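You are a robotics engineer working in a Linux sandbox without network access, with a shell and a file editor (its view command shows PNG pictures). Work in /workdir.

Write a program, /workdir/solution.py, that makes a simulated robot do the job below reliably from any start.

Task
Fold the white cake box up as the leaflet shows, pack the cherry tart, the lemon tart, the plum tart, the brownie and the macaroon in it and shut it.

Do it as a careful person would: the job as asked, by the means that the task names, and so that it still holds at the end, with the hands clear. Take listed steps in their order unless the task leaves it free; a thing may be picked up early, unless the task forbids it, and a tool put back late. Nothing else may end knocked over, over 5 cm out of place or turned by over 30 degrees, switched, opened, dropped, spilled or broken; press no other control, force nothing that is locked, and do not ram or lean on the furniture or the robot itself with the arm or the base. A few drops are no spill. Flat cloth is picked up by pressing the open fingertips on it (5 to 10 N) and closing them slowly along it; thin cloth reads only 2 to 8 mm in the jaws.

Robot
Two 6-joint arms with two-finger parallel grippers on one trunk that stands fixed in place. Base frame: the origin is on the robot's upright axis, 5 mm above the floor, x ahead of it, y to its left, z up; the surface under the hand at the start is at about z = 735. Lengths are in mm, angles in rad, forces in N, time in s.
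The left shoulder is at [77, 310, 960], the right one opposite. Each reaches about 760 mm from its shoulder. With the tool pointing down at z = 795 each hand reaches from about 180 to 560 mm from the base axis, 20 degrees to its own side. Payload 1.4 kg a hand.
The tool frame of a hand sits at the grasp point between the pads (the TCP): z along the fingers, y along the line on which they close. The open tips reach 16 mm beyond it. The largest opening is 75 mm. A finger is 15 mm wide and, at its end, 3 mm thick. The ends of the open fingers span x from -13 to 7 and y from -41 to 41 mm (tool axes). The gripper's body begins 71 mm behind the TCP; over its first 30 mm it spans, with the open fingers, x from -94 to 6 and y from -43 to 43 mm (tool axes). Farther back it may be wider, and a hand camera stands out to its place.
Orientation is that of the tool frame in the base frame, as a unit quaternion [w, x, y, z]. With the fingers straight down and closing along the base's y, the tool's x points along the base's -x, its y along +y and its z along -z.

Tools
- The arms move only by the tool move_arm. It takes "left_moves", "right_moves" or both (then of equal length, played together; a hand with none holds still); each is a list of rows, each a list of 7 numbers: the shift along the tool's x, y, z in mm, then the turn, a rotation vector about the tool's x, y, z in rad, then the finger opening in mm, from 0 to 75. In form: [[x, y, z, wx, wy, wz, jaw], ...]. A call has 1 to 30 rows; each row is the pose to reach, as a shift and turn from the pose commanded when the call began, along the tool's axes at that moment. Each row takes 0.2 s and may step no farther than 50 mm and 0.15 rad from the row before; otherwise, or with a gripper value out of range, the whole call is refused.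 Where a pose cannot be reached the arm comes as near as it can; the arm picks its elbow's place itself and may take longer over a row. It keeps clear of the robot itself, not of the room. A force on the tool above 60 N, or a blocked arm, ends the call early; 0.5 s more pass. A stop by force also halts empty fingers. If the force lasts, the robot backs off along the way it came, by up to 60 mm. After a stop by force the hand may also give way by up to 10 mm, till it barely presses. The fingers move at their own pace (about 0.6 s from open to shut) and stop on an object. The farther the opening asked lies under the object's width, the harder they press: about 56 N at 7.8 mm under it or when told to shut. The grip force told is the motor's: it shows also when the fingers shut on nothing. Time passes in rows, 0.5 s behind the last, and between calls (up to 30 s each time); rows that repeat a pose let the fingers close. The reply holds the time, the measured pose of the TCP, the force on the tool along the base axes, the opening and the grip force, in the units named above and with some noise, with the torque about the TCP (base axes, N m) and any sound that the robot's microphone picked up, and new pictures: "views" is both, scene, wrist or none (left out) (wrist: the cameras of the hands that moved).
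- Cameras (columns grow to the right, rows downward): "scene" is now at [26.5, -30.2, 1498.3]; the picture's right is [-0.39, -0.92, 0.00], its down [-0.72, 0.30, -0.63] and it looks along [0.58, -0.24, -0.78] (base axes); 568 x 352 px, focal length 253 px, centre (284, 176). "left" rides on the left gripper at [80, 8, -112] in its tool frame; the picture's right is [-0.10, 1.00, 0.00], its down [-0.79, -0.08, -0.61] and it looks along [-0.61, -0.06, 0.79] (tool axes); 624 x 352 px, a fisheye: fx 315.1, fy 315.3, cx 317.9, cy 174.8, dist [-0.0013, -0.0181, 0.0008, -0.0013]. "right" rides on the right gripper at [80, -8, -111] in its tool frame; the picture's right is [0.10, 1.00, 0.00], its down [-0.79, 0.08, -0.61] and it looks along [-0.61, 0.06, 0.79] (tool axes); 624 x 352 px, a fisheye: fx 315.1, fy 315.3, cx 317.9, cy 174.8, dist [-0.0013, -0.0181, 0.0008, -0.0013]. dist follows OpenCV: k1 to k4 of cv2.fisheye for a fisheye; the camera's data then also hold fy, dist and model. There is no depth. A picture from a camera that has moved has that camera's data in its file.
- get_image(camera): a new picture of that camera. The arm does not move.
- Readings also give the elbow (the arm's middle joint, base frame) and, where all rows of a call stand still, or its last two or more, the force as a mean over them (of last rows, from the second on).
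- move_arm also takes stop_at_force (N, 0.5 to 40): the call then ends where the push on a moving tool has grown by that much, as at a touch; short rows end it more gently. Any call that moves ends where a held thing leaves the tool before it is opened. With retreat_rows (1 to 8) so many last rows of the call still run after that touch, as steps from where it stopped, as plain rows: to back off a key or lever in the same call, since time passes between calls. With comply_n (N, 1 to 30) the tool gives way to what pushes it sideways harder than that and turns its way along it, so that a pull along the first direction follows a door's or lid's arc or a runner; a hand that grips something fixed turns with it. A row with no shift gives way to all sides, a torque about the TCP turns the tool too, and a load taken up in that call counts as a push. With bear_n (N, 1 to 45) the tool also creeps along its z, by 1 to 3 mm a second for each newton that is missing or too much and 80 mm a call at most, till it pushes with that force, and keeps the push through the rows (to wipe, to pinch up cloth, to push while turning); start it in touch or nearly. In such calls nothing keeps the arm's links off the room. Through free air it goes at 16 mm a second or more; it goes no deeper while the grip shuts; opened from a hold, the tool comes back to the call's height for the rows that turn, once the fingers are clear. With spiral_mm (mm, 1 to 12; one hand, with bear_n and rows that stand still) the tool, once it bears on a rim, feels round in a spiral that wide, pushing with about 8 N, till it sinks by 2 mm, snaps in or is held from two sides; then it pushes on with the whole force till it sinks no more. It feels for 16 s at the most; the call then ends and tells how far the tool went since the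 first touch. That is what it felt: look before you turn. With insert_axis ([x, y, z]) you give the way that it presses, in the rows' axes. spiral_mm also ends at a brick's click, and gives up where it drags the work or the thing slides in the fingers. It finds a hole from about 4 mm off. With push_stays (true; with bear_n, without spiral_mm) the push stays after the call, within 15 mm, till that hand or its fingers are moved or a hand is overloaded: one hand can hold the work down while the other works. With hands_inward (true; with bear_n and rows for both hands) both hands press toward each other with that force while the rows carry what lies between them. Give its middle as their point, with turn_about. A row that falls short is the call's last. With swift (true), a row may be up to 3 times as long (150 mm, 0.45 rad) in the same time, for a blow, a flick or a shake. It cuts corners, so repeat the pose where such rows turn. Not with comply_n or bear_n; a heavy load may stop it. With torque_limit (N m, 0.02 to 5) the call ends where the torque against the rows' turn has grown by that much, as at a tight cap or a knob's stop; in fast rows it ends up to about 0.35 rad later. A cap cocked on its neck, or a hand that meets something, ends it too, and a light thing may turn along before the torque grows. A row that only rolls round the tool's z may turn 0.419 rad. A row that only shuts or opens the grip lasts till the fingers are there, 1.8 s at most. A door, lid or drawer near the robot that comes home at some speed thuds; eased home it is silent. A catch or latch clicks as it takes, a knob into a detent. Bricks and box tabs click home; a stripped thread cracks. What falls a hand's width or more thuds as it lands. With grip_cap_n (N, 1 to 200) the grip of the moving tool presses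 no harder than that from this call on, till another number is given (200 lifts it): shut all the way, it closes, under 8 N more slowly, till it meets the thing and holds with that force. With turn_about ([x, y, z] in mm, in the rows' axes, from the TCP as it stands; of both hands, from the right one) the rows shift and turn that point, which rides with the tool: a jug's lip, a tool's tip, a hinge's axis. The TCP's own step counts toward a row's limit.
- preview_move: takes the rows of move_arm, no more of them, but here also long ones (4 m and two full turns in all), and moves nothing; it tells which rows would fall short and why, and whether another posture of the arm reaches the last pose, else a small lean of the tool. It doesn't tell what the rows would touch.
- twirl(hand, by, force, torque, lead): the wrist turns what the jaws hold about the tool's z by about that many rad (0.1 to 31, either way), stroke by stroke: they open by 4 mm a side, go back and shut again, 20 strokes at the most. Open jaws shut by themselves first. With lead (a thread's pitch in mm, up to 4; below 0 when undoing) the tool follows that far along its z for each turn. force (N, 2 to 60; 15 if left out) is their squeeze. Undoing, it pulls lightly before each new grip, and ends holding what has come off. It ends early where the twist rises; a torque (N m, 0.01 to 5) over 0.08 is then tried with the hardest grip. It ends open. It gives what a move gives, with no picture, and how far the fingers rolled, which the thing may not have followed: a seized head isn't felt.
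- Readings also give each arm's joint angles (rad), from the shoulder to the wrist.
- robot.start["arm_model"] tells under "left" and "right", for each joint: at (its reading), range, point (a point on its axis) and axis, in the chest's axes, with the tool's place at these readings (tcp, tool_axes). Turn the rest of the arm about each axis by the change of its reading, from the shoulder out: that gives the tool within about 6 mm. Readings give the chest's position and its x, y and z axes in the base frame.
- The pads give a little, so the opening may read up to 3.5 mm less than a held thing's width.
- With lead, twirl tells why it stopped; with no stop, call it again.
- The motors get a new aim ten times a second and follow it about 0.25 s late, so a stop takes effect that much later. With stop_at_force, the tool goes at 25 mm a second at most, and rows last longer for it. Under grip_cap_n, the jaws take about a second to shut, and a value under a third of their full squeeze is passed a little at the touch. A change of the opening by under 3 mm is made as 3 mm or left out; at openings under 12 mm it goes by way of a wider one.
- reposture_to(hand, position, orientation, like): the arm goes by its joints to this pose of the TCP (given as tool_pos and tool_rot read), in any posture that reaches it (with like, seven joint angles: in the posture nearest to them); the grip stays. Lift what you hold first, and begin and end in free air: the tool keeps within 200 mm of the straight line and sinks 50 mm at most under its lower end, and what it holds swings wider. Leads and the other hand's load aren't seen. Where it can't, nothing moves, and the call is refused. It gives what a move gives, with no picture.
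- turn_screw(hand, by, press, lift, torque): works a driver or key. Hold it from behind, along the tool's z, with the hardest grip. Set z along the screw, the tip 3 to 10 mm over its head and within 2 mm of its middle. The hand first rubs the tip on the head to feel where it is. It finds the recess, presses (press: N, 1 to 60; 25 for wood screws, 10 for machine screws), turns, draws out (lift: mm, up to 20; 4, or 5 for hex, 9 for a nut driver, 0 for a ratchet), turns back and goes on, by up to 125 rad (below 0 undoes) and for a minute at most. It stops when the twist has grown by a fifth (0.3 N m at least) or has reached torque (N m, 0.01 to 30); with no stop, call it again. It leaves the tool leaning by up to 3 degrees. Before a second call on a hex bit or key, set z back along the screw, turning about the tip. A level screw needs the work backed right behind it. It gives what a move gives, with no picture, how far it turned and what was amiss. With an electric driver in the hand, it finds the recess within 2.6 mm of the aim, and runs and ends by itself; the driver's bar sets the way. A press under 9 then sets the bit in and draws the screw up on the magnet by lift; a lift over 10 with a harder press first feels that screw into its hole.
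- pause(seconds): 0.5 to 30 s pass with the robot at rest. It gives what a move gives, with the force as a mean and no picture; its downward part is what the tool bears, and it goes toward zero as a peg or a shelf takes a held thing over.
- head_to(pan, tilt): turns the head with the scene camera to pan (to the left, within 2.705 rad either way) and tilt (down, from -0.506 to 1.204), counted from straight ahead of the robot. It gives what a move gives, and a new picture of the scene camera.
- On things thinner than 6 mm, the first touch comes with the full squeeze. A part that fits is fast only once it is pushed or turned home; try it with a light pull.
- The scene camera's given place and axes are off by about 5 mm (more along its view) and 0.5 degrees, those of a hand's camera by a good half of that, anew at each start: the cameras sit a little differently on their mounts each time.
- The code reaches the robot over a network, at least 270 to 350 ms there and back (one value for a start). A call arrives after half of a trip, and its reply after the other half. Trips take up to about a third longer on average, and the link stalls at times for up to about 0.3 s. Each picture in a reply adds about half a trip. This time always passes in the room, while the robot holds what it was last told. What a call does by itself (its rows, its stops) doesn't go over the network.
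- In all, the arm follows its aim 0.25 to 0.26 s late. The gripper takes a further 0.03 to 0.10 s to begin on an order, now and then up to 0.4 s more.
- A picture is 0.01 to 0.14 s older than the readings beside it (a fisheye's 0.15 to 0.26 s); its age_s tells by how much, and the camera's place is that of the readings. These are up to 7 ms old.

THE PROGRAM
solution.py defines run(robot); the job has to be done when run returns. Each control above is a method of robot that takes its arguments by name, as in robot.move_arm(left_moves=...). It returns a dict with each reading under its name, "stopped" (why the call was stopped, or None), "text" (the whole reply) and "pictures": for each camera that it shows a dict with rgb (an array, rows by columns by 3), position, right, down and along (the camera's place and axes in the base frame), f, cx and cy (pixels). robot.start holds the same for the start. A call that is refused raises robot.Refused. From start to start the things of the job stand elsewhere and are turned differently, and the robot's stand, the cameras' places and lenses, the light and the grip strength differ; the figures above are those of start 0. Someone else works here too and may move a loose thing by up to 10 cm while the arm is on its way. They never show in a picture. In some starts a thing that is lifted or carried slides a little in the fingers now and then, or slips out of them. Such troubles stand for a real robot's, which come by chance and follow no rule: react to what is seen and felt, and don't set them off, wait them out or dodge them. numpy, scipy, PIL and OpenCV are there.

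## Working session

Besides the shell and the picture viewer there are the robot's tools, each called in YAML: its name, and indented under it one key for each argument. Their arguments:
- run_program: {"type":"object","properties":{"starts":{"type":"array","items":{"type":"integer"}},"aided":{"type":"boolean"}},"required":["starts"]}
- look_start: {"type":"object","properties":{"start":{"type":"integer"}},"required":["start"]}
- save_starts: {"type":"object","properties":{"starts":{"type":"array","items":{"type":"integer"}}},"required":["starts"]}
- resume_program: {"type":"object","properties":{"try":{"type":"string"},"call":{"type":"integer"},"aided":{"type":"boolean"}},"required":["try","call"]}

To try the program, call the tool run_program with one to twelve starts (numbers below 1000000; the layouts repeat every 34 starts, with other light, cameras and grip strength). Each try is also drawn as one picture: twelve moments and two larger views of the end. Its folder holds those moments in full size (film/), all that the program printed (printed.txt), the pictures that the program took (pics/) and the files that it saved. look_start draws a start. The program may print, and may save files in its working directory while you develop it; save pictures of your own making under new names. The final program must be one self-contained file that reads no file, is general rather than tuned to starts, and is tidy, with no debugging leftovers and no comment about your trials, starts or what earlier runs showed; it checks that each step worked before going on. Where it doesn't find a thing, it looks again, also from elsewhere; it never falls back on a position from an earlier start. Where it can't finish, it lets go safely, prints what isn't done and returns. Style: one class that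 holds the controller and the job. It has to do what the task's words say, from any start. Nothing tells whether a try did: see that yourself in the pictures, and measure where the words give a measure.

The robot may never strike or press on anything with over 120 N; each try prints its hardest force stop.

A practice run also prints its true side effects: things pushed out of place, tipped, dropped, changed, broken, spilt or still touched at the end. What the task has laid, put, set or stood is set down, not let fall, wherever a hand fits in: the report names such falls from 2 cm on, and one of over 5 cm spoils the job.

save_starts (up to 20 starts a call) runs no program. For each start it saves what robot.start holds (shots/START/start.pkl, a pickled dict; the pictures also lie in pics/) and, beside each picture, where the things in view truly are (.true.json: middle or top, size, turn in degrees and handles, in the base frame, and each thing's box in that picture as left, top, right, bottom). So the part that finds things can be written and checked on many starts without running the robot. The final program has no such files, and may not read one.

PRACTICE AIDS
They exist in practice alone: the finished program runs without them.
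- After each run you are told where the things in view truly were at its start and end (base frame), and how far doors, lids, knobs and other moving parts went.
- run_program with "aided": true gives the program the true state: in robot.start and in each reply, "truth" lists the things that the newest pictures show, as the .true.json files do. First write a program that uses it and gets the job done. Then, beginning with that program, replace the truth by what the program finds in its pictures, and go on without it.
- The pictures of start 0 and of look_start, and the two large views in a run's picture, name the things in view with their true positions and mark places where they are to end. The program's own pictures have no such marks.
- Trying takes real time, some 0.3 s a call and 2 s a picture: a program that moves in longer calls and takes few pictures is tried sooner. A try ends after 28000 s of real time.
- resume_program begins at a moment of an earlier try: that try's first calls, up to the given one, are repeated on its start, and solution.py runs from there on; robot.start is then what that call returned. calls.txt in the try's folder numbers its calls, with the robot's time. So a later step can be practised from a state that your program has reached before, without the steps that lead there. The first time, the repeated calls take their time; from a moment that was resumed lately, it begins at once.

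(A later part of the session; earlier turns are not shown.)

```bash
cd /workdir; cat dev/p0_head.py dev/p4_fold.py
```

```text
"""Folds the cake box as its leaflet shows, packs the five pastries in it and shuts it.

Lengths are in mm and poses are 4x4 matrices. The box frame has its origin on the table under the
middle of the box's floor, u towards the box's right side, v towards its back and z up.
"""
import re
from collections import namedtuple
from contextlib import suppress
from functools import partial
from itertools import product

import cv2
import numpy as np
from scipy.spatial import ConvexHull
from scipy.spatial.distance import cdist
from scipy.spatial.transform import Rotation

HANDS = ('left', 'right')
OTHER = {'left': 'right', 'right': 'left'}
UP = np.array([0., 0., 1.])


def rotation(vector):
    return cv2.Rodrigues(np.asarray(vector, float))[0]


def rotvec(matrix):
    return Rotation.from_matrix(matrix).as_rotvec()


def unit(v):
    v = np.asarray(v, float)
    return v / (np.linalg.norm(v, axis=-1, keepdims=True) + 1e-12)


def about(axis, degrees):
    return rotation(unit(axis) * np.radians(degrees))


def pose(R=np.eye(3), p=(0, 0, 0)):
    M = np.eye(4)
    M[:3, :3], M[:3, 3] = R, p
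    return M


def inverse(M):
    return pose(M[:3, :3].T, -M[:3, :3].T @ M[:3, 3])


def apply(M, points):
    return np.asarray(points, float) @ M[:3, :3].T + M[:3, 3]


def nudged(M, twist):
    """The pose shifted by twist[:3] and turned on the spot by twist[3:]."""
    return pose(rotation(twist[3:]) @ M[:3, :3], M[:3, 3] + twist[:3])


def gap(A, B):
    """The twist that nudges pose A into pose B."""
    return np.r_[B[:3, 3] - A[:3, 3], rotvec(B[:3, :3] @ A[:3, :3].T)]


def inside(polygon, points):
    a = np.asarray(polygon, float)
    b = np.roll(a, -1, 0)
    x, y = points[:, 0, None], points[:, 1, None]
    cross = (b[:, 0] - a[:, 0]) * (y - a[:, 1]) / (b[:, 1] - a[:, 1] + 1e-12) + a[:, 0]
    return (((a[:, 1] > y) != (b[:, 1] > y)) & (x < cross)).sum(1) % 2 == 1


def project(picture, points):
    """Pixels of points that are given in the camera's own frame."""
    x, y, z = points[..., 0], points[..., 1], points[..., 2]
    if picture.get('model') == 'fisheye':
        r = np.hypot(x, y) + 1e-9
        angle = np.arctan2(r, z)
        scale = angle * np.polyval([*picture['dist'][::-1], 1], np.minimum(angle, 1.4) ** 2) / r
    else:
        scale = 1 / np.maximum(z, 1.)
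    return np.stack([picture['cx'] + picture['f'] * scale * x,
                     picture['cy'] + picture.get('fy', picture['f']) * scale * y], -1)


def rays(picture, pixels):
    """Unit rays through pixels, in the camera's own frame."""
    pixels = np.asarray(pixels, float)
    x = (pixels[..., 0] - picture['cx']) / picture['f']
    y = (pixels[..., 1] - picture['cy']) / picture.get('fy', picture['f'])
    if picture.get('model') != 'fisheye':
        return unit(np.stack([x, y, np.ones_like(x)], -1))
    angle = r = np.hypot(x, y) + 1e-9
    for _ in range(6):
        angle = r / np.polyval([*picture['dist'][::-1], 1], angle ** 2)
    return np.stack([np.sin(angle) * x / r, np.sin(angle) * y / r, np.cos(angle)], -1)


def sample(image, pixels):
    pixels = np.asarray(pixels, np.float32)
    return cv2.remap(image, pixels[..., 0], pixels[..., 1], cv2.INTER_LINEAR, borderMode=cv2.BORDER_REPLICATE)


def corners(low, high):
    return np.array([[x, y, z] for x in (low[0], high[0]) for y in (low[1], high[1]) for z in (low[2], high[2])], float)


def filled(vertices):
    """Points along the edges of a convex body."""
    pairs = np.unique(np.sort(ConvexHull(vertices).simplices[:, [[0, 1], [1, 2], [2, 0]]].reshape(-1, 2)), axis=0)
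    return np.unique(np.vstack([np.linspace(a, b, int(np.linalg.norm(b - a) / 18) + 2) for a, b in vertices[pairs]]), axis=0)


def finer(path, parts):
    """The path with each leg cut into parts."""
    path = np.array(path, float)
    return np.vstack([path[:1], *np.linspace(path[:-1], path[1:], parts + 1, axis=1)[:, 1:]])


def polar(radius, degrees):
    return radius * np.array([np.cos(np.radians(degrees)), np.sin(np.radians(degrees))])


def wrapped(radians):
    return (radians + np.pi) % (2 * np.pi) - np.pi


# A grid of places (x, y) on and around the table, CELL apart.
CELL = 4.
GRID = np.stack(np.meshgrid(np.arange(0, 1100, CELL), np.arange(-900, 760, CELL), indexing='ij'), -1)


def cells(points):
    """Column and row of places in the grid."""
    return (np.asarray(points)[..., 1::-1] - GRID[0, 0, ::-1]) / CELL


def disc(radius):
    return cv2.getStructuringElement(cv2.MORPH_ELLIPSE, (2 * radius + 1,) * 2)


def grown(mask, radius):
    return cv2.dilate(mask.astype(np.uint8), disc(radius)) > 0


def opened(mask, radius):
    return grown(~grown(~mask, radius), radius)


def depth(mask):
    """For each cell of the grid how far it lies inside the mask."""
    inner, outer = (cv2.distanceTransform(part.astype(np.uint8), cv2.DIST_L2, 5) for part in (mask, ~mask))
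    return CELL * (inner - outer)


def largest_patch(mask):
    count, labels = cv2.connectedComponents(mask.astype(np.uint8))
    return mask & (labels == np.bincount(labels.ravel(), mask.ravel(), count).argmax())


def convex(mask):
    if not mask.any():
        return mask
    return cv2.fillConvexPoly(mask.astype(np.uint8), cv2.convexHull(np.argwhere(mask)[:, ::-1].astype(np.int32)), 1) > 0


def beyond_edge(score):
    """The cells beyond the straight line that cuts the most negative score off the near side of the grid."""
    def cut(degrees):
        steps = ((GRID @ polar(1, degrees) + 900) / CELL).astype(int)
        total = np.cumsum(np.bincount(steps.ravel(), score.ravel()))
        return total.min(), steps > total.argmin()

    return min(map(cut, range(-50, 51)), key=lambda option: option[0])[1]


def blank_panels():
    """name: (parent, point on the crease, direction away from the crease, outline), on the flat blank."""
    def both(half):
        return half + [(-u, v) for u, v in half[::-1]]

    panels = {
        'floor': (None, None, None, both([(96.5, -86.5), (96.5, 86.5)])),
        'front': ('floor', (0, -86.5), (0, -1), both([(97.7, -127.7), (97.7, -86.5)])),
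        'top': ('front', (0, -127.7), (0, -1), both([(93.7, -134.5), (93.7, -127.7)])),
        'inner': ('top', (0, -134.5), (0, -1), both([(37.5, -173.4), (37.5, -176.1), (72, -176.1), (72, -173.4),
                                                     (91.7, -173.4), (93, -134.5)])),
        'back': ('floor', (0, 86.5), (0, 1), both([(96.5, 86.5), (96.5, 127.5)])),
        'lid': ('back', (0, 127.5), (0, 1), both([(92.3, 127.5), (92.3, 290.5)])),
        'flap': ('lid', (0, 290.5), (0, 1), both([(86.2, 290.5), (75.2, 323.5)]))}
    for name, s in (('R', 1), ('L', -1)):
        def mirrored(points):
            return [(s * u, v) for u, v in points][::s]

        panels['side' + name] = ('floor', (s * 96.5, 0), (s, 0), mirrored(
            [(96.5, -83.2), (137.5, -83.2), (137.5, 83.2), (96.5, 83.2)]))
        panels['fear' + name] = ('side' + name, (s * 117, -83.2), (0, -1), mirrored(
            [(99.8, -135.3), (124.3, -135.3), (135.4, -117.5), (135.4, -83.2), (99.8, -83.2)]))
        panels['bear' + name] = ('side' + name, (s * 117, 83.2), (0, 1), mirrored(
            [(99.5, 83.2), (135.4, 83.2), (135.4, 112.7), (124.3, 130.8), (99.5, 130.8)]))
        panels['wing' + name] = ('lid', (s * 92.3, 209), (s, 0), mirrored(
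            [(92.3, 132), (102, 135.8), (111, 145.2), (118.3, 155.8), (124.8, 170), (124.8, 271), (92.3, 284)]))
    return panels


CARD = 3.
PANELS = blank_panels()
NAMES = list(PANELS)
LENGTH = {name: ((np.array(outline) - point) @ away).max() for name, (_, point, away, outline) in PANELS.items() if point}
LENGTH['inner'] = 39.
SLOTS = [[(s * 36.5, -77.6), (s * 72.8, -77.6), (s * 72.8, -81.4), (s * 36.5, -81.4)][::s] for s in (1, -1)]


def turned_body(*rings, sides=16):
    """Points round a body, from its rings (radius, height)."""
    return np.array([[*polar(radius, (k + .5) * 360 / sides), z] for radius, z in rings for k in range(sides)])


# For each pastry its width, its body and the part of it that shows its own colour.
Pastry = namedtuple('Pastry', 'width body face')
TART = Pastry(46, turned_body((19, 0), (23, 20)), turned_body((17, 20)))
PASTRIES = {'cherry tart': TART, 'lemon tart': TART, 'plum tart': TART,
            'brownie': Pastry(40, *[turned_body((28, 0), (28, 24), sides=4)] * 2),
            'macaroon': Pastry(42, *[turned_body((20, 0), (21, 6), (18, 16), (10, 23), (1, 25))] * 2)}

# The thickness of their board, the height at which they are carried, and places (u, v) for them in the box.
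BOARD, CARRY = 12., 62.
BERTHS = [(-49, 38), (-49, -32), (49, 38), (49, -32), (0, 3), (0, 44), (0, -38), (-56, 3), (56, 3)]

# Colours against the white card's, as logarithms of red to green, green to blue and brightness: means and spreads.
COLOURS = {'cherry tart': ((1.1, 0, -1.2), (.3, .27, .35)),
           'lemon tart': ((.19, 1.2, -.5), (.06, .27, .35)),
           'plum tart': ((.48, -.4, -1.1), (.15, .25, .35)),
           'brownie': ((.25, .1, -1.15), (.05, .06, .35)),
           'macaroon': ((.13, .24, -.1), (.045, .05, .3)),
           'crust': ((.23, .48, -.4), (.05, .1, .35)),
           'board': ((.29, .33, -.75), (.055, .09, .35)),
           'table': ((-.25, .1, -.7), (.12, .08, .45)),
           'grey': ((0, 0, -.5), (.04, .05, .7))}
IN_GLARE = {'cherry tart': ('plum tart', 'brownie'), 'plum tart': ('brownie',), 'lemon tart': ('macaroon',)}

# The right arm at zero angles, from the chest; the left one is its mirror image.
AXIS_POINTS = np.array([[60, -300, 0], [80, -300, 0], [80, -300, 264], [20, -300, 509], [20, -300, 583],
                        [20, -300, 583]], float)
AXES = np.array([[0, 0, 1], [0, 1, 0], [0, 1, 0], [0, 1, 0], [1, 0, 0], [0, 1, 0]], float)
TOOL = pose(about([1, 0, 0], -90), [64, -133.7, 583])
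MIRROR = {'right': np.eye(4), 'left': np.diag([1., -1, 1, 1])}
SHOULDER = {hand: apply(MIRROR[hand], AXIS_POINTS[0]) for hand in HANDS}
SPAN = np.array([[-2.58, -1.53, .3, -1.535, .04, -2.055], [3.01, 2.05, 3.05, 1.535, 3.1, 2.055]])
STIFFNESS = np.array([68, 68, 68, 8.5, 8.5, 8.5]) * 1000
MOST_GIVE = .35
JOINT_LAG = np.array([.005, .011, .010, .008, .008, .008])

# In the tool frame: one finger with the jaws shut, the rest of the hand, and the end of the fingers.
FINGER = np.array([[6.5, 0, 16], [6.5, 2.5, 16], [-5.5, 0, 16], [-5.5, 2.5, 16], [7, 0, -66], [7, 25, -66],
                   [7, 25, -50], [7, 8, -12], [-56, 0, -36], [-56, 20, -40], [-94, 0, -55], [-94, 25, -55]], float)
BODY = [corners((-94, -45, -100), (7, 45, -62)), corners((-78, -34, -190), (-10, 34, -100)),
        corners((-10, -22, -126), (95, 22, -98))]
FILLED = [filled(part) for part in [FINGER] + BODY]
TIP = np.array([.5, 0, 16])

# A waypoint: true pose, jaw opening, the push to exert there (force and moment) and speed in mm a second.
Way = namedtuple('Way', 'pose jaw push speed', defaults=(None, np.zeros(6), None))

# How a hand stands to a crease: which way round, where along it, and how far it leans to its camera's side.
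Stance = namedtuple('Stance', 'hand flip along pitch')

# How a hand presses on the card: where in the box frame, with what heading, and how far it leans to its camera's side.
Hold = namedtuple('Hold', 'hand u v heading pitch')

# How a hand holds a pastry: the place of its foot, the way the fingers point, how far they lean and fall short of its middle.
Grasp = namedtuple('Grasp', 'x y z heading pitch short')

# A stroke presses this hard (N) and rolls the hand from HEEL to TILT. A crease keeps the share SET of what it was bent
# beyond FLEX. A flap counts as flat below FLAT, and its edge slides on a finger beyond STEEP (degrees).
PRESS, HEEL, TILT, SET, FLEX, FLAT, STEEP = 24., -5.5, 32., .62, 14., 8., 96.

# For each kind of flap the angle to bend it to, and the angle at which it has to rest afterwards.
FOLDS = {'side': (163, 77), 'top': (135, 52), 'front': (84, 26), 'wing': (158, 80), 'flap': (112, 48)}

# Angles and spreads of the creases that the locked front wall holds.
LOCKED = {'front': (89, 1), 'top': (88, 1), 'inner': (91, 1), 'sideR': (88.5, 1), 'sideL': (88.5, 1), 'fearR': (90, 1), 'fearL': (90, 1)}

# Angles from which to start looking for a panel that hangs on another one of unknown angle.
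GUESSES = {'inner': (0, 30, 57, 99), 'lid': (0, 15, 30, 45, 60, 95)}

# Room to spare for a hand: no more than AMPLE is looked for, and with less than ENOUGH the box is moved.
AMPLE, ENOUGH = 20., 4.

# Where the hands wait, and the place of the box (x, y, yaw) at which both arms reach best round it.
PARKED = {hand: Way(pose(np.diag([-1., 1, -1]), [250, y, 1000]), 75.) for hand, y in zip(HANDS, (480, -480))}
WORKPLACE = np.array([415, -75, np.radians(185)])

# A step of the job and the creases that it bends: plan() gives its room and how the hands stand, do() takes the latter.
Step = namedtuple('Step', 'what creases plan do')

# Layout of the filter's state: the box's pose, each arm's joint offsets and remaining pose error,
# the scene camera's pose error and the angles of the creases (degrees).
BOX, PLACE = slice(0, 6), [0, 1, 5]
OFFSETS = {'left': slice(6, 12), 'right': slice(18, 24)}
SLACK = {'left': slice(12, 18), 'right': slice(24, 30), 'scene': slice(30, 36)}
CREASE = {name: 35 + i for i, name in enumerate(NAMES) if i}
SLACK_SD = np.array([1.5, 1.5, 1.5, .006, .006, .006])


class Trouble(Exception):
    """A step that could not be done."""

    # ------------------------------------------------------------------ placing fingers at a crease

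    def crease(self, name, along=0.):
        """A frame on the underside of a panel's crease: x along it, y away from the parent, z up from the parent."""
        parent, point, away, _ = PANELS[name]
        R = np.array([[away[1], -away[0], 0], [*away, 0], UP]).T
        return self.box() @ self.panel_poses()[parent] @ pose(R, [*point, 0]) @ pose(p=[along, 0, 0])

    @staticmethod
    def fingertip(frame, stance, point, tilt, jaw, force=(0, 0), offset=0.):
        """The end of the fingers at a point (out, up) from a crease, exerting a force (out, up) there.

        The jaws close across the crease, and the tilt raises the outer finger. The offset tells how far
        outward from the middle of the jaws the point lies.
        """
        R = about([1, 0, 0], tilt)
        point, force = np.array([stance.along, *point]), frame[:3, 1:3] @ force
        M = (frame @ pose(R @ about([0, 1, 0], -stance.flip * stance.pitch), point + .1 * abs(stance.pitch) * R[:, 2])
             @ pose(np.diag([-stance.flip, stance.flip, -1.]), [0, -offset, 0]) @ pose(p=-TIP))
        return Way(M, float(np.clip(jaw, 0, 75)), np.r_[force, np.cross(apply(frame, point) - M[:3, 3], force)])

    def astride(self, frame, stance, inset, tilt, jaw, height=0., press=0., share=0.):
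        """The inner fingertip on the card inside a crease, the outer one beyond it, where it bears a share of the press."""
        way = self.fingertip(frame, stance, (-inset - 2.5, CARD + height), tilt, jaw, (0, -press), -jaw / 2 - 2.5)
< truncated lines 332-490 >
...pen fingertips on the card, or at a height above it."""
        frame = self.box() @ pose(about(UP, hold.heading), [hold.u, hold.v, CARD])
        return self.fingertip(frame, Stance(hold.hand, -1, 0, hold.pitch), (0, height), 0, 75, (0, -press))

    def hold_down(self, hold):
        at = partial(self.holding, hold)
        self.hover(hold.hand, lambda: at(65))
        self.move(**{hold.hand: [at(65), at(6), at(-1)._replace(speed=30), at(0, PRESS)]}, speed=100, hold=1)

    def lift_off(self, hand):
        """Stops pressing, opens the jaws if they grip, and parks the hand."""
        way, width = self.goal[hand], self.reading[hand + '_gripper_width']
        jaw = min(width + 18, 75.) if width > 3 else way.jaw
        if way.push.any() or jaw > way.jaw + 3:
            self.move(**{hand: [way._replace(jaw=jaw), way._replace(jaw=jaw, push=way.push / 6), Way(way.pose, jaw)]}, hold=1)
        self.park(hand)

    # ------------------------------------------------------------------ the ears

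    def ear_ways(self, name, stance):
        """The back of the inner finger hooks the ear round, the jaws pinch it to its side wall and let it go."""
        side = PANELS[name][0]
        frame, sense = self.crease(side), -np.prod(np.sign(PANELS[name][1]))
        flare = LENGTH[side] * np.cos(np.radians(np.clip(self.angle(side), 75, 90)))

        def at(inner, outer, beyond, height=12):
            return self.astride(frame, stance._replace(along=sense * (83.2 + beyond)), inner, 0, inner + outer, height)

        pinch, end = 6.5 if name.startswith('bear') else 22.5, 52 - .3 * stance.pitch
        path = finer([(-17 - flare, 29 + flare, end), (2 - flare, 10 + flare, end), (16, 10 + flare, end - 6),
                      (28, 10 + flare, end - 21), (33, 9 + flare, 5), (28, 4, -18), (pinch, 1.5, -28)], 3)
        away = finer([path[-1], (30, 2, -24), (52, 2, -20)], 3)
        return (at(*path[0], 62), [at(*point) for point in path],
                [at(*point) for point in away] + [at(52, 16, -20), at(52, 16, -20, 62), at(37, 38, 5, 75)])

    def ear_stances(self, name):
        """A stance at the ear for one hand, and a hold on the card for the other."""
        points, ways, holds = self.obstacles(box=False), {}, {}
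        aside = -45 * np.sign(PANELS[name][1][0])
        places = {'left': (-60, -115) if name.startswith('bear') else (-162,),
                  'right': (190,) if name.startswith('bear') else (60, 115)}
        for hand, heading in zip(HANDS, (-90, 90)):
            options = [Hold(hand, u, v, heading + turn, pitch)
                       for pitch, u, v, turn in product((38, 25), (0, aside), places[hand], (0, -30, 30)) if v > -160 or not turn]
            holds[OTHER[hand]] = options
        alone, chosen = {}, {}

        def hold_room(stance, hold):
            held = self.holding(hold, 0, PRESS)
            if hold not in alone:
                alone[hold] = self.room(hold.hand, [held, self.holding(hold, 65)], points)
            return min(alone[hold], self.room(stance.hand, ways[stance], points, held) - 8) if alone[hold] > 0 else alone[hold]

        def room(stance):
            above, sweep, away = self.ear_ways(name, stance)
            ways[stance] = [away[-3], away[-1], *sweep[::6], above]
            least = self.room(stance.hand, ways[stance], points)
            if least > 0:
                least, chosen[stance] = self.roomiest(holds[stance.hand], partial(hold_room, stance))
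            return least

        least, stance = self.roomiest(self.stances(('right', 'left'), [0], (20, 30, 10)), room)
        return least, (chosen.get(stance), stance)

    def fold_ear(self, name, choice):
        hold, stance = choice
        hand, enough = stance.hand, 85 if name.startswith('bear') else 66
        for each in HANDS:
            self.calibrate(each)
        self.park(hand)
        self.hold_down(hold)
        for _ in range(3):
            if self.angle(name) < enough:
                self.hover(hand, lambda: self.ear_ways(name, stance)[0])
                above, sweep, away = self.ear_ways(name, stance)
                self.move(**{hand: [above] + sweep}, speed=60, hold=5, grip=10)
                reply = self.move(**{hand: away}, speed=80, hold=2, grip=200, views='both')
                self.loosen(**{name: (enough + 8, 8)})
                self.see(reply, PANELS[name][0], name)
        if self.angle(name) < enough:
            raise Trouble('an ear springs back too far')
        self.park(hand)
        self.lift_off(hold.hand)

    # ------------------------------------------------------------------ the front wall

    def roll_ways(self, stance):
        """With the outer fingertip braced at the front wall's foot, the inner one levels the inner wall and rolls it over."""
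        frame = self.crease('front')

        def at(lean, jaw, foot=(4, 0), force=(0, 0)):
            return self.fingertip(frame, stance, foot, -lean, jaw, force, jaw / 2 + 2.5)

        level = [at(62, 60, (32, 8)), at(62, 60, (8, 1)), at(62, 60, force=(-5, -8)),
                 *(at(*point, force=(-12, -12)) for point in finer([(62, 60), (51, 57), (42, 60)], 3)), at(42, 60, force=(-8, -20))]
        path = finer([(42, 60), (35, 54), (30, 47), (26, 39), (22, 31), (17, 23)], 3)
        return at(56, 60, (62, 40)), level, [at(*point, force=(-5, -30)) for point in path]

    def upright(self, stance):
        """The room and the stance for the same hand when it stands upright over the front wall."""
        return self.roomiest([stance._replace(pitch=stance.pitch + more) for more in (0, 8, 16, 24)], lambda option: min(
            self.ease(stance.hand, self.fingertip(self.crease('front'), option, (-4, z), 0, 40)) for z in (4, 70)))

    def roll_stances(self):
        """Stances of the hand that holds the front wall up and of the one that rolls the inner wall over."""
        frame, points = self.crease('front'), self.obstacles(box=False)

        def room(pair):
            holder, roller = pair
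            at = partial(self.astride, frame, holder, 34)
            held = at(TILT + 4, 52, press=PRESS)
            least = self.room(holder.hand, [held, at(0, 75, press=PRESS), at(0, 75, 90)], points)
            if least < 0:
                return least
            above, _, roll = self.roll_ways(roller)
            return min(least, self.room(roller.hand, [above, *roll[::5]], points, held), self.upright(roller)[0])

        return self.roomiest([(holder, roller) for roller in self.stances(['left'], (45, -45), (0, 12, 24))
                              for holder in self.stances(['right'], [-50 * np.sign(roller.along)], (12, 0, 22))], room)

    def level_inner_wall(self, holder, roller):
        """Brings the rolling hand on to the wall that the other holds up. The box gives way a little, as both hands feel."""
        above = self.roll_ways(roller)[0]
        self.see(self.travel(roller.hand, above.pose, above.jaw, hold=2, views='both'), 'top')
        above, level, _ = self.roll_ways(roller)
        pivot = apply(self.tool(holder.hand), TIP)
        self.move(**{roller.hand: [above] + level}, speed=60, hold=1)
        shift = apply(self.tool(holder.hand), TIP) - pivot
        tips = apply(self.tool(roller.hand), TIP + np.outer([-.5, .5], [0, level[-1].jaw, 0])) - shift
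        turn = min(0., apply(inverse(self.crease('front')), tips)[:, 1].max()) / (roller.along - holder.along)
        self.x[PLACE] = *(pivot + shift + rotation(turn * UP) @ (self.x[:3] - pivot))[:2], self.x[5] + turn

    def roll_down(self, holder, roller):
        """One hand holds the front wall up while the other rolls the inner wall down over the ears, and stays there."""
        hand = roller.hand
        self.park(hand)
        _, held = self.bend('front', holder, FOLDS['front'][0])
        self.loosen(front=(81, 3), fearR=(93, 6), fearL=(93, 6))
        self.level_inner_wall(holder, roller); rep(self,'left','front',*WATCH)
        _, level, roll = self.roll_ways(roller)
        held = partial(self.astride, self.crease('front'), *held.args[1:])
        back = partial(self.astride, self.crease('front'), holder, 48, TILT)
        self.move(**{holder.hand: [held(TILT, 66, press=PRESS), held(TILT, 66, press=3), held(TILT, 70, 2), back(75, 2),
                                   back(75, press=PRESS), back(60, press=PRESS)]}, speed=50, hold=2, grip=10); rep(self,'left','front',*WATCH)
        for _ in range(3):
            self.move(**{hand: roll}, speed=45, hold=3, grip=40); rep(self,'left','front',*WATCH)
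            if self.reading[hand + '_gripper_width'] < roll[-1].jaw + 6:
                break
            self.move(**{hand: roll[::-2] + level[:-3:-1]}, speed=45, hold=3); rep(self,'left','front',*WATCH)
        else:
            self.move(**{hand: level[::-1]}, speed=60)
            raise Trouble('the inner wall jams on the ears')
        away = [*[back(75, press=PRESS)] * 3, back(75, press=6), back(75, 4), self.astride(self.crease('front'), holder, 95, TILT, 75, 65)]
        self.move(**{hand: [roll[-1]._replace(push=roll[-1].push / 3)], holder.hand: away}, speed=80); rep(self,'left','front',*WATCH)
        self.loosen(**LOCKED)
        self.park(holder.hand)

    def squeeze_home(self, stance):
        """The jaws squeeze and rock the double wall till its tabs are over their slots, then ease off and draw them down.

        While they squeeze hard, the fingertips stay well above the inner wall's foot, where they would get caught.
        """
        def at(height, tilt, jaw, press=0., out=-3.4):
            return self.fingertip(frame, stance, (out, height), tilt, jaw, (0, -press))

        hand, frame = stance.hand, self.crease('front')
        self.move(**{hand: [*[at(13, -2, 36, out=-14)] * 4, at(13, -2, 0)]}, speed=70, hold=6, grip=200); rep(self,'left','front',*WATCH)
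        for _ in range(3):
            if self.reading[hand + '_gripper_width'] > 9.5:
                rocking = ((-7, 5), (-7, 5), (0, 15), (10, 20), (10, 20), (10, 20), (0, 5))
                ways = [at(13, tilt, 0, press) for tilt, press in rocking]
                self.move(**{hand: [way for way in ways if self.solve(hand, way.pose, leeway=.1) is not None]}, speed=45, hold=1); rep(self,'left','front',*WATCH)
        for press in (3, 9):
            if self.clicks < 2:
                self.move(**{hand: [at(13 - press / 3, 1, 0, press)]}, hold=4, grip=1); rep(self,'left','front',*WATCH)
        ways = [*[at(9, 0, 0)] * 2, *[at(11, 0, 75)] * 5, at(70, 0, 75)]
        self.see(self.move(**{hand: ways}, speed=80, hold=2, grip=9, views='both'), 'front', 'inner'); rep(self,'left','front',*WATCH)

    def press_home(self):
        """Both open fingertips press on the top of the double wall, over its tabs, if a hand has room for that."""
        def room(option):
            return self.room(option.hand, [self.holding(option, 42, 15), self.holding(option, 75)], points)

        points = self.obstacles(box=False)
        least, hold = self.roomiest([Hold(hand, 0, -80, heading, pitch)
                                     for pitch, hand, heading in product((0, 12, 24), HANDS, (90, -90))], room)
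        if least > 0:
            at = partial(self.holding, hold)
            self.park(OTHER[hold.hand])
            self.hover(hold.hand, lambda: at(75))
            self.move(**{hold.hand: [at(75), at(48), at(42)._replace(speed=30), *[at(42, 15)] * 4, at(42), at(75)]}, speed=80); rep(self,hold.hand,'front',*WATCH)

    def double_wall(self, pair):
        """Rolls the inner wall down, if it is not, and locks its tabs in the floor."""
        def over(height):
            return self.fingertip(self.crease('front'), stance, (-12, height), 0, 50)

        holder, roller = pair
        stance = self.upright(roller)[1]
        if self.clicks < 2:
            if self.angle('front') + self.angle('top') + self.angle('inner') > 245:
                self.park(holder.hand)
                self.hover(roller.hand, lambda: over(70))
                self.move(**{roller.hand: [over(70), over(13)]}, speed=80)
            else:
                self.roll_down(holder, roller)
            self.squeeze_home(stance)
        if self.clicks or self.angle('front') > 80:
            self.press_home()
        if self.clicks < 2:
            raise Trouble('the tabs did not click home')
        self.loosen(**LOCKED)
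        self.rims = self.rim_points(locked=True)

    # ------------------------------------------------------------------ the back wall

    def raise_ways(self, wing, stance):
        """A hand takes the lid by a wing, swings it up about the back crease, lets it back to where it rests and leaves."""
        hinge, frame = self.crease('back'), self.crease(wing)

        def at(angle, lift=0., jaw=0., height=11.):
            swung = hinge @ pose(about([1, 0, 0], max(0., angle - self.angle('back')))) @ inverse(hinge) @ frame
            return self.fingertip(swung, stance, (0, height), 0, jaw, (0, lift))

        swing = finer([(0, 0), (12, 7), (28, 7), (56, 4), (85, 4), (85, 4), (60, 2), (35, 0)], 3)
        return [at(0, 0, 40, 62), at(0, 0, 40), *[at(0)] * 5], [at(*point) for point in swing], [*[at(35, 0, 36)] * 4, at(35, 0, 36, 70)]

    def raise_stances(self):
        """A hold on the floor for the left hand, and a wing with a stance at it for the right one."""
        points, chosen = self.obstacles(box=False), {}

        def room(option):
            take, swing, leave = self.raise_ways(*option)
            least = self.room('right', [take[0], *swing[::6], leave[-1]], points)
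            if least > 0:
                aside = -30 * np.sign(PANELS[option[0]][1][0])
                holds = [Hold('left', aside, v, heading, pitch) for v in (40, 25) for pitch in (30, 38) for heading in (-90, -60, -120)]
                own, chosen[option] = self.roomiest(holds, lambda hold: self.room(
                    'left', [self.holding(hold, 0, PRESS)], points, swing[12]) if self.ease('left', self.holding(hold, 65)) > 0 else -1)
                least = min(least, own)
            return least

        options = [(wing, Stance('right', flip, 9 * side, flip * side * backward))
                   for backward in (33, 24) for wing, side in (('wingR', 1), ('wingL', -1)) for flip in (1, -1)]
        least, option = self.roomiest(options, room)
        return least, (chosen.get(option), option)

    def raise_back(self, choice):
        hold, option = choice
        self.park('right')
        self.hold_down(hold)
        self.hover('right', lambda: self.raise_ways(*option)[0][0])
        take, swing, leave = self.raise_ways(*option)
        self.move(right=take + swing, speed=60, grip=30)
        reply = self.move(right=leave, speed=80, hold=2, grip=200, views='both')
        self.loosen(back=(35, 8))
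        self.see(reply, 'back')
        if self.angle('back') + self.angle('lid') < 27:
            raise Trouble('the back wall did not come up')
        self.park('right')
        self.lift_off('left')
```

```bash
cd /workdir; sed -n 24,190p dev/p4_fold.py
```

```text
        """The inner fingertip on the card inside a crease, the outer one beyond it, where it bears a share of the press."""
        way = self.fingertip(frame, stance, (-inset - 2.5, CARD + height), tilt, jaw, (0, -press), -jaw / 2 - 2.5)
        return way._replace(push=way.push - np.r_[0, 0, 0, share * press * jaw * frame[:3, 0]])

    @staticmethod
    def stances(hands, alongs, pitches):
        """All stances of these kinds, those from early in each list first."""
        stances = [Stance(*kind) for kind in product(hands, (1, -1), alongs, pitches)]
        return sorted(stances, key=lambda s: 3 * hands.index(s.hand) + .7 * alongs.index(s.along) + 2 * pitches.index(s.pitch))

    def hover(self, hand, make):
        """Brings a hand to the waypoint that make() gives and looks, till the box is seen to have stayed."""
        for _ in range(4):
            way = make()
            self.see(self.travel(hand, way.pose, way.jaw, hold=2, views='both', grip=200))
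            if np.linalg.norm(gap(way.pose, make().pose) * [1, 1, .3, 100, 100, 100]) < 15:
                return
        raise Trouble('the box keeps moving')

    # ------------------------------------------------------------------ bending a flap against a braced finger

    def profile(self, name):
        """Length and angle of a flap out to the corner that a finger takes; how far out and up the flap reaches."""
        poses = self.panel_poses()
        to_crease = inverse(self.crease(name)) @ self.box()
        chain = {'top': ('top', 'inner'), 'front': ('front', 'top', 'inner')}.get(name, (name,))
        ends = [apply(to_crease @ poses[part], [*(np.add(PANELS[part][1], LENGTH[part] * np.array(PANELS[part][2]))), CARD / 2])
                for part in chain]
        y, z = ends[int(name == 'top' or name == 'front' and self.angle(name) < FLAT)][1:] - [0, CARD / 2]
        return np.hypot(y, z), np.degrees(np.arctan2(z, y)), max(0., *(end[1] for end in ends)), max(end[2] for end in ends)

    @staticmethod
    def stroke(length, inset, start, target):
        """Tilts, jaw openings and flap angles of a stroke.

        The hand first rolls the flap up without sliding on its edge; if the flap is then steep enough
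        to slide, the jaws close on to the target.
        """
        def edge(angle, tilt):
            """The opening at which the outer finger touches the flap, and how far up the finger its edge lies."""
            root = polar(CARD / 2, angle - 90 - tilt) + polar(inset + 2.5, -tilt) + polar(CARD / 2, -90 - tilt)
            end = root + polar(length, angle - tilt)
            at_tip = root[0] + (end[0] - root[0]) * np.clip(-root[1] / (end[1] - root[1] + 1e-9), 0, 1)
            return max(end[0], at_tip if angle > 90 else 0) - 2.5, end[1]

        first = -np.degrees(np.arctan2(CARD, length + inset + 6)) if start < FLAT else 0.
        path, angle, grip = [], start, edge(start, first)[1]
        for tilt in np.linspace(first, TILT, 9):
            while angle < min(target, 88 + tilt) and edge(angle + .5, tilt)[1] <= grip:
                angle += .5
            path.append((tilt, edge(angle, tilt)[0], angle))
        if angle > STEEP:
            path += [(TILT, edge(step, TILT)[0], step) for step in np.linspace(angle, target, int(abs(target - angle) / 9) + 2)[1:]]
        return path

    def flap_stance(self, name):
        frame, points = self.crease(name), self.obstacles(box=False)

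        def room(stance):
            at = partial(self.astride, frame, stance, 36)
            ways = [self.astride(frame, stance, 22, HEEL, 75, press=PRESS, share=.5), at(TILT, 18, press=PRESS),
                    at(TILT, 60, press=PRESS), at(0, 75, 75)]
            least = self.room(stance.hand, ways, points)
            return least + 12 * (least > 8 and not stance.pitch)

        alongs = {'side': (0, -25, 25, -50, 50), 'wing': (0, -25, 25), 'flap': (0, -25, 25)}.get(name[:4], (0,))
        return self.roomiest(self.stances(('right', 'left'), alongs, (0, 12, 22)), room)

    def side_stance(self, pick):
        """Of the sides still to be folded, the one that pick (max or min) takes by its room."""
        names = sorted(('sideR', 'sideL'), key=self.angle)
        plans = {name: self.flap_stance(name) for name in names[:1 + int(self.angle(names[1]) < 74)]}
        name = pick(sorted(plans, reverse=True), key=lambda each: min(plans[each][0], AMPLE))
        return plans[name][0], (name, plans[name][1])

    def level_on(self, hand, at, axis):
        """Rolls a pressing hand from its outer fingertip towards the inner one. Returns the tilt at which both bear."""
        most = -np.inf
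        for tilt in np.arange(HEEL, 1.5, .7):
            moment = axis @ self.move(**{hand: [at(tilt)]})[hand + '_moment']
            most = max(most, moment)
            if moment < most - .6:
                return tilt - .35
        return HEEL + 1 if most < 0 else -2.

    def approach(self, name, stance, target):
        """Brings a hand over a flap. Returns the stroke to make and the maker of its waypoints."""
        def plan():
            length, start, extent, height = self.profile(name)
            inset = min(48. if name == 'front' else 36., 68 - extent)
            at = partial(self.astride, self.crease(name), stance, inset)
            return at(0, 75, max(height + 20, 58)), self.stroke(length, inset, max(0., start), target + start - self.angle(name)), at

        if np.linalg.norm(gap(self.goal[stance.hand].pose, plan()[0].pose) * [1, 1, .3, 100, 100, 100]) > 25:
            self.hover(stance.hand, lambda: plan()[0])
        return plan()

    def prise(self, name, stance, misses):
        """Lifts a flat flap by friction on its edge, with the outer fingertip starting on the table. Returns as bend does.

        The top of the front wall is pinched gently, or the crease next to it would bend in its stead.
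        """
        above, ((_, width, start), *path), at = self.approach(name, stance, 90)
        hand, gentle, spare = stance.hand, name == 'top', at.args[2] - 10
        firm = not gentle and self.off_trunk(hand, at(HEEL, 75, press=PRESS + 6, share=.5)) > 2
        pressing = partial(at, jaw=75, press=PRESS + 6 * firm, share=.5)
        self.move(**{hand: [above, at(HEEL, 75, 10), at(HEEL, 75, 2)._replace(speed=30), pressing(HEEL)]}, speed=100)
        first = self.level_on(hand, pressing, self.crease(name)[:3, 0])
        ways = [pressing(first + 6.5 * part, share=.5 - .2 * part)._replace(jaw=width - spare)
                for part in np.linspace(-.25, 1, 21).clip(0) ** 1.5]
        path = [point for point in path if first + 7 < point[0] and (gentle or point[0] < 17)]
        ways += [pressing(tilt, jaw=jaw, share=.35 * (1 - tilt / TILT))._replace(jaw=jaw - spare) for tilt, jaw, _ in path]
        self.move(**{hand: ways}, speed=20, grip=(9 if gentle else 22) * (1, 1.2, .85)[misses % 3])
        return path[-1][2] - start + self.angle(name), at

    def bend(self, name, stance, target):
        """One stroke on a flap that stands off the table; it stays held. Returns the angle planned and the maker of the waypoints."""
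        above, ((_, width, start), *path), at = self.approach(name, stance, target)
        _, last_jaw, last_angle = path[-1]
        reached, low = last_angle - start + self.angle(name), name not in ('front', 'top') and start < 20
        through, spare = reached > target - 3, 9 + 9 * low
        ways = [above._replace(speed=100), at(0, 75, 5)._replace(speed=100), at(0, 75, -1)._replace(speed=30), at(0, 75, press=PRESS),
                *[at(0, width, press=PRESS)._replace(jaw=width - spare)] * 5]
        for tilt, jaw, angle in path:
            pinch = jaw - spare * (angle < last_angle - 5 or not through)
            ways.append(at(tilt, jaw, press=PRESS)._replace(jaw=float(np.clip(pinch, last_jaw * through, 75))))
        self.move(**{stance.hand: ways}, speed=45 - 15 * low, hold=8 if through else 1, grip=8 if name == 'top' else 13 + 2 * low)
        return reached, at

    def unbend(self, hand, at, height):
        """Lets a bent flap go, rises and takes pictures."""
        jaw, tilt = self.reading[hand + '_gripper_width'], np.degrees(np.linalg.norm(gap(at(0, 75).pose, self.goal[hand].pose)[3:]))
        ways = [at(tilt - 4, min(jaw + 15, 75), press=PRESS), at(tilt / 2, min(max(jaw + 15, 65), 75), press=PRESS / 2),
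                at(0, 75, press=8), at(0, 75, 3), at(0, 75, height)]
        return self.move(**{hand: ways}, speed=90, hold=2, grip=200, views='both')

    def fold_flap(self, name, stance):
        """Strokes a flap till it is seen to rest steeply enough."""
        target, enough = FOLDS[name.rstrip('RL')]
        self.calibrate(stance.hand)
        self.park(OTHER[stance.hand])
        misses = 0
        for _ in range(14):
            before = self.angle(name)
            if before >= enough or misses > 4:
                break
            if name != 'front' and before < FLAT + 9 * (misses > 0):
                reached, at = self.prise(name, stance, misses + self.failures)
            else:
                reached, at = self.bend(name, stance, target)
            reply = self.unbend(stance.hand, at, 90 if name == 'front' else 65)
            self.loosen(**{name: (max(before, SET * (min(reached, 145) - FLEX)), 8)})
            self.see(reply, name, highest=self.angle(name) + 16)
            misses = (misses + 1) * (self.angle(name) < before + 2)
        if self.angle(name) < enough:
            raise Trouble('a flap springs back too far')

    # ------------------------------------------------------------------ holding the card down

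    def holding(self, hold, height=0., press=0.):
        """Both open fingertips on the card, or at a height above it."""
        frame = self.box() @ pose(about(UP, hold.heading), [hold.u, hold.v, CARD])
        return self.fingertip(frame, Stance(hold.hand, -1, 0, hold.pitch), (0, height), 0, 75, (0, -press))

    def hold_down(self, hold):
        at = partial(self.holding, hold)
        self.hover(hold.hand, lambda: at(65))
```

```bash
cd /workdir; dev/nt.sh 120_19 20 60
```

```text
 20 bend sideR plan 66 jaw 39 w 55 g 11.7
 21 see 0.84 sideR=29 
 23 bend sideR plan 163 jaw 11 w 36 g 8.0
 24 see 0.81 sideR=48 moved [14.5 -13.3 -2.9] 
 26 bend sideR plan 163 jaw 13 w 16 g 9.3
 27 see 0.89 sideR=80 moved [4.3 -4.4 -1.1] 
 27 FOLD THE OTHER SIDE UP (sideL r+1/50/0) room 26 cpu 0
 36 level -2.3 P30 9,9,10,10,9,-10
 37 bend sideL plan 29 lift 64 17.0
 38 see 0.68 sideL=1 moved [-68.4 19.3 0.4] 
 39 see 0.70 
 46 level -2.3 P30 9,9,9,9,9,-10
 47 bend sideL plan 30 lift 61 28.2
 48 see 0.63 sideL=1 moved [-71.3 20.7 0.3] 
 49 see 0.69 
 56 level -2.3 P30 10,9,9,9,9,-9
 57 bend sideL plan 30 lift 66 16.9
 58 !! heard: thud unbend
 58 FAIL the box does not look as it should ['<lambda>:1942', 'fold_flap:1183', 'see:2047', 'see:881']
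```

```bash
cd /workdir; rm -f /tmp/*.png; ls runs/120_start19 runs/120_start19/pics | head -80; python3 dev/ov.py 3 1 120_19:SR:27 120_19:SR:38 120_19:SR:48; python3 dev/bx.py 120_19 27 48 sideL
```

```text
runs/120_start19:
calls.txt
film
film.png
log.pkl
notes.txt
pics
printed.txt
solution.py

runs/120_start19/pics:
000_left.json
000_left.png
000_right.json
000_right.png
000_scene.json
000_scene.png
002_scene.json
002_scene.png
003_right.json
003_right.png
003_scene.json
003_scene.png
004_right.json
004_right.png
004_scene.json
004_scene.png
009_left.json
009_left.png
009_scene.json
009_scene.png
010_left.json
010_left.png
010_scene.json
010_scene.png
013_right.json
013_right.png
013_scene.json
013_scene.png
023_right.json
023_right.png
023_scene.json
023_scene.png
027_right.json
027_right.png
027_scene.json
027_scene.png
031_right.json
031_right.png
031_scene.json
031_scene.png
035_right.json
035_right.png
035_scene.json
035_scene.png
038_right.json
038_right.png
038_scene.json
038_scene.png
049_right.json
049_right.png
049_scene.json
049_scene.png
050_right.json
050_right.png
050_scene.json
050_scene.png
061_right.json
061_right.png
061_scene.json
061_scene.png
062_right.json
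062_right.png
062_scene.json
062_scene.png
072_right.json
072_right.png
072_scene.json
072_scene.png
075_right.json
27 unbend [ 489. -284.  746.  153.] true [499.0, -276.0, 746.0] 154.0 tilt 0  sideL 0/0
28 hover [ 489. -284.  746.  153.] true [499.0, -276.0, 746.0] 154.0 tilt 0  sideL 0/0
29 hover [ 492. -286.  747.  153.] true [499.0, -276.0, 746.0] 154.0 tilt 0  sideL 0/0
30 prise [ 492. -286.  747.  153.] true [499.0, -276.0, 746.0] 154.0 tilt 0  sideL 0/0
31 level_on [ 492. -286.  747.  153.] true [499.0, -276.0, 746.0] 154.0 tilt 0  sideL 0/0
32 level_on [ 492. -286.  747.  153.] true [499.0, -276.0, 746.0] 154.0 tilt 0  sideL 0/0
33 level_on [ 492. -286.  747.  153.] true [499.0, -276.0, 746.0] 154.0 tilt 0  sideL 0/0
34 level_on [ 492. -286.  747.  153.] true [499.0, -276.0, 746.0] 154.0 tilt 0  sideL 0/0
35 level_on [ 492. -286.  747.  153.] true [499.0, -276.0, 745.0] 154.0 tilt 0  sideL 0/0
36 level_on [ 492. -286.  747.  153.] true [497.0, -275.0, 745.0] 154.0 tilt 0  sideL 0/0
37 prise [ 492. -286.  747.  153.] true [432.0, -259.0, 745.0] 155.0 tilt 0  sideL 0/5
38 unbend [ 423. -267.  747.  154.] true [430.0, -258.0, 745.0] 155.0 tilt 0  sideL 1/1
39 hover [ 423. -267.  747.  154.] true [430.0, -258.0, 745.0] 155.0 tilt 0  sideL 1/1
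40 prise [ 423. -267.  747.  154.] true [430.0, -258.0, 745.0] 155.0 tilt 0  sideL 1/1
41 level_on [ 423. -267.  747.  154.] true [430.0, -258.0, 745.0] 155.0 tilt 0  sideL 1/1
42 level_on [ 423. -267.  747.  154.] true [430.0, -258.0, 745.0] 155.0 tilt 0  sideL 1/1
43 level_on [ 423. -267.  747.  154.] true [430.0, -258.0, 745.0] 155.0 tilt 0  sideL 1/1
44 level_on [ 423. -267.  747.  154.] true [430.0, -258.0, 745.0] 155.0 tilt 0  sideL 1/1
45 level_on [ 423. -267.  747.  154.] true [430.0, -258.0, 745.0] 155.0 tilt 0  sideL 1/1
46 level_on [ 423. -267.  747.  154.] true [428.0, -257.0, 745.0] 154.0 tilt 0  sideL 1/1
47 prise [ 423. -267.  747.  154.] true [363.0, -239.0, 745.0] 155.0 tilt 0  sideL 1/6
48 unbend [ 352. -246.  747.  154.] true [359.0, -237.0, 745.0] 155.0 tilt 0  sideL 1/0
```

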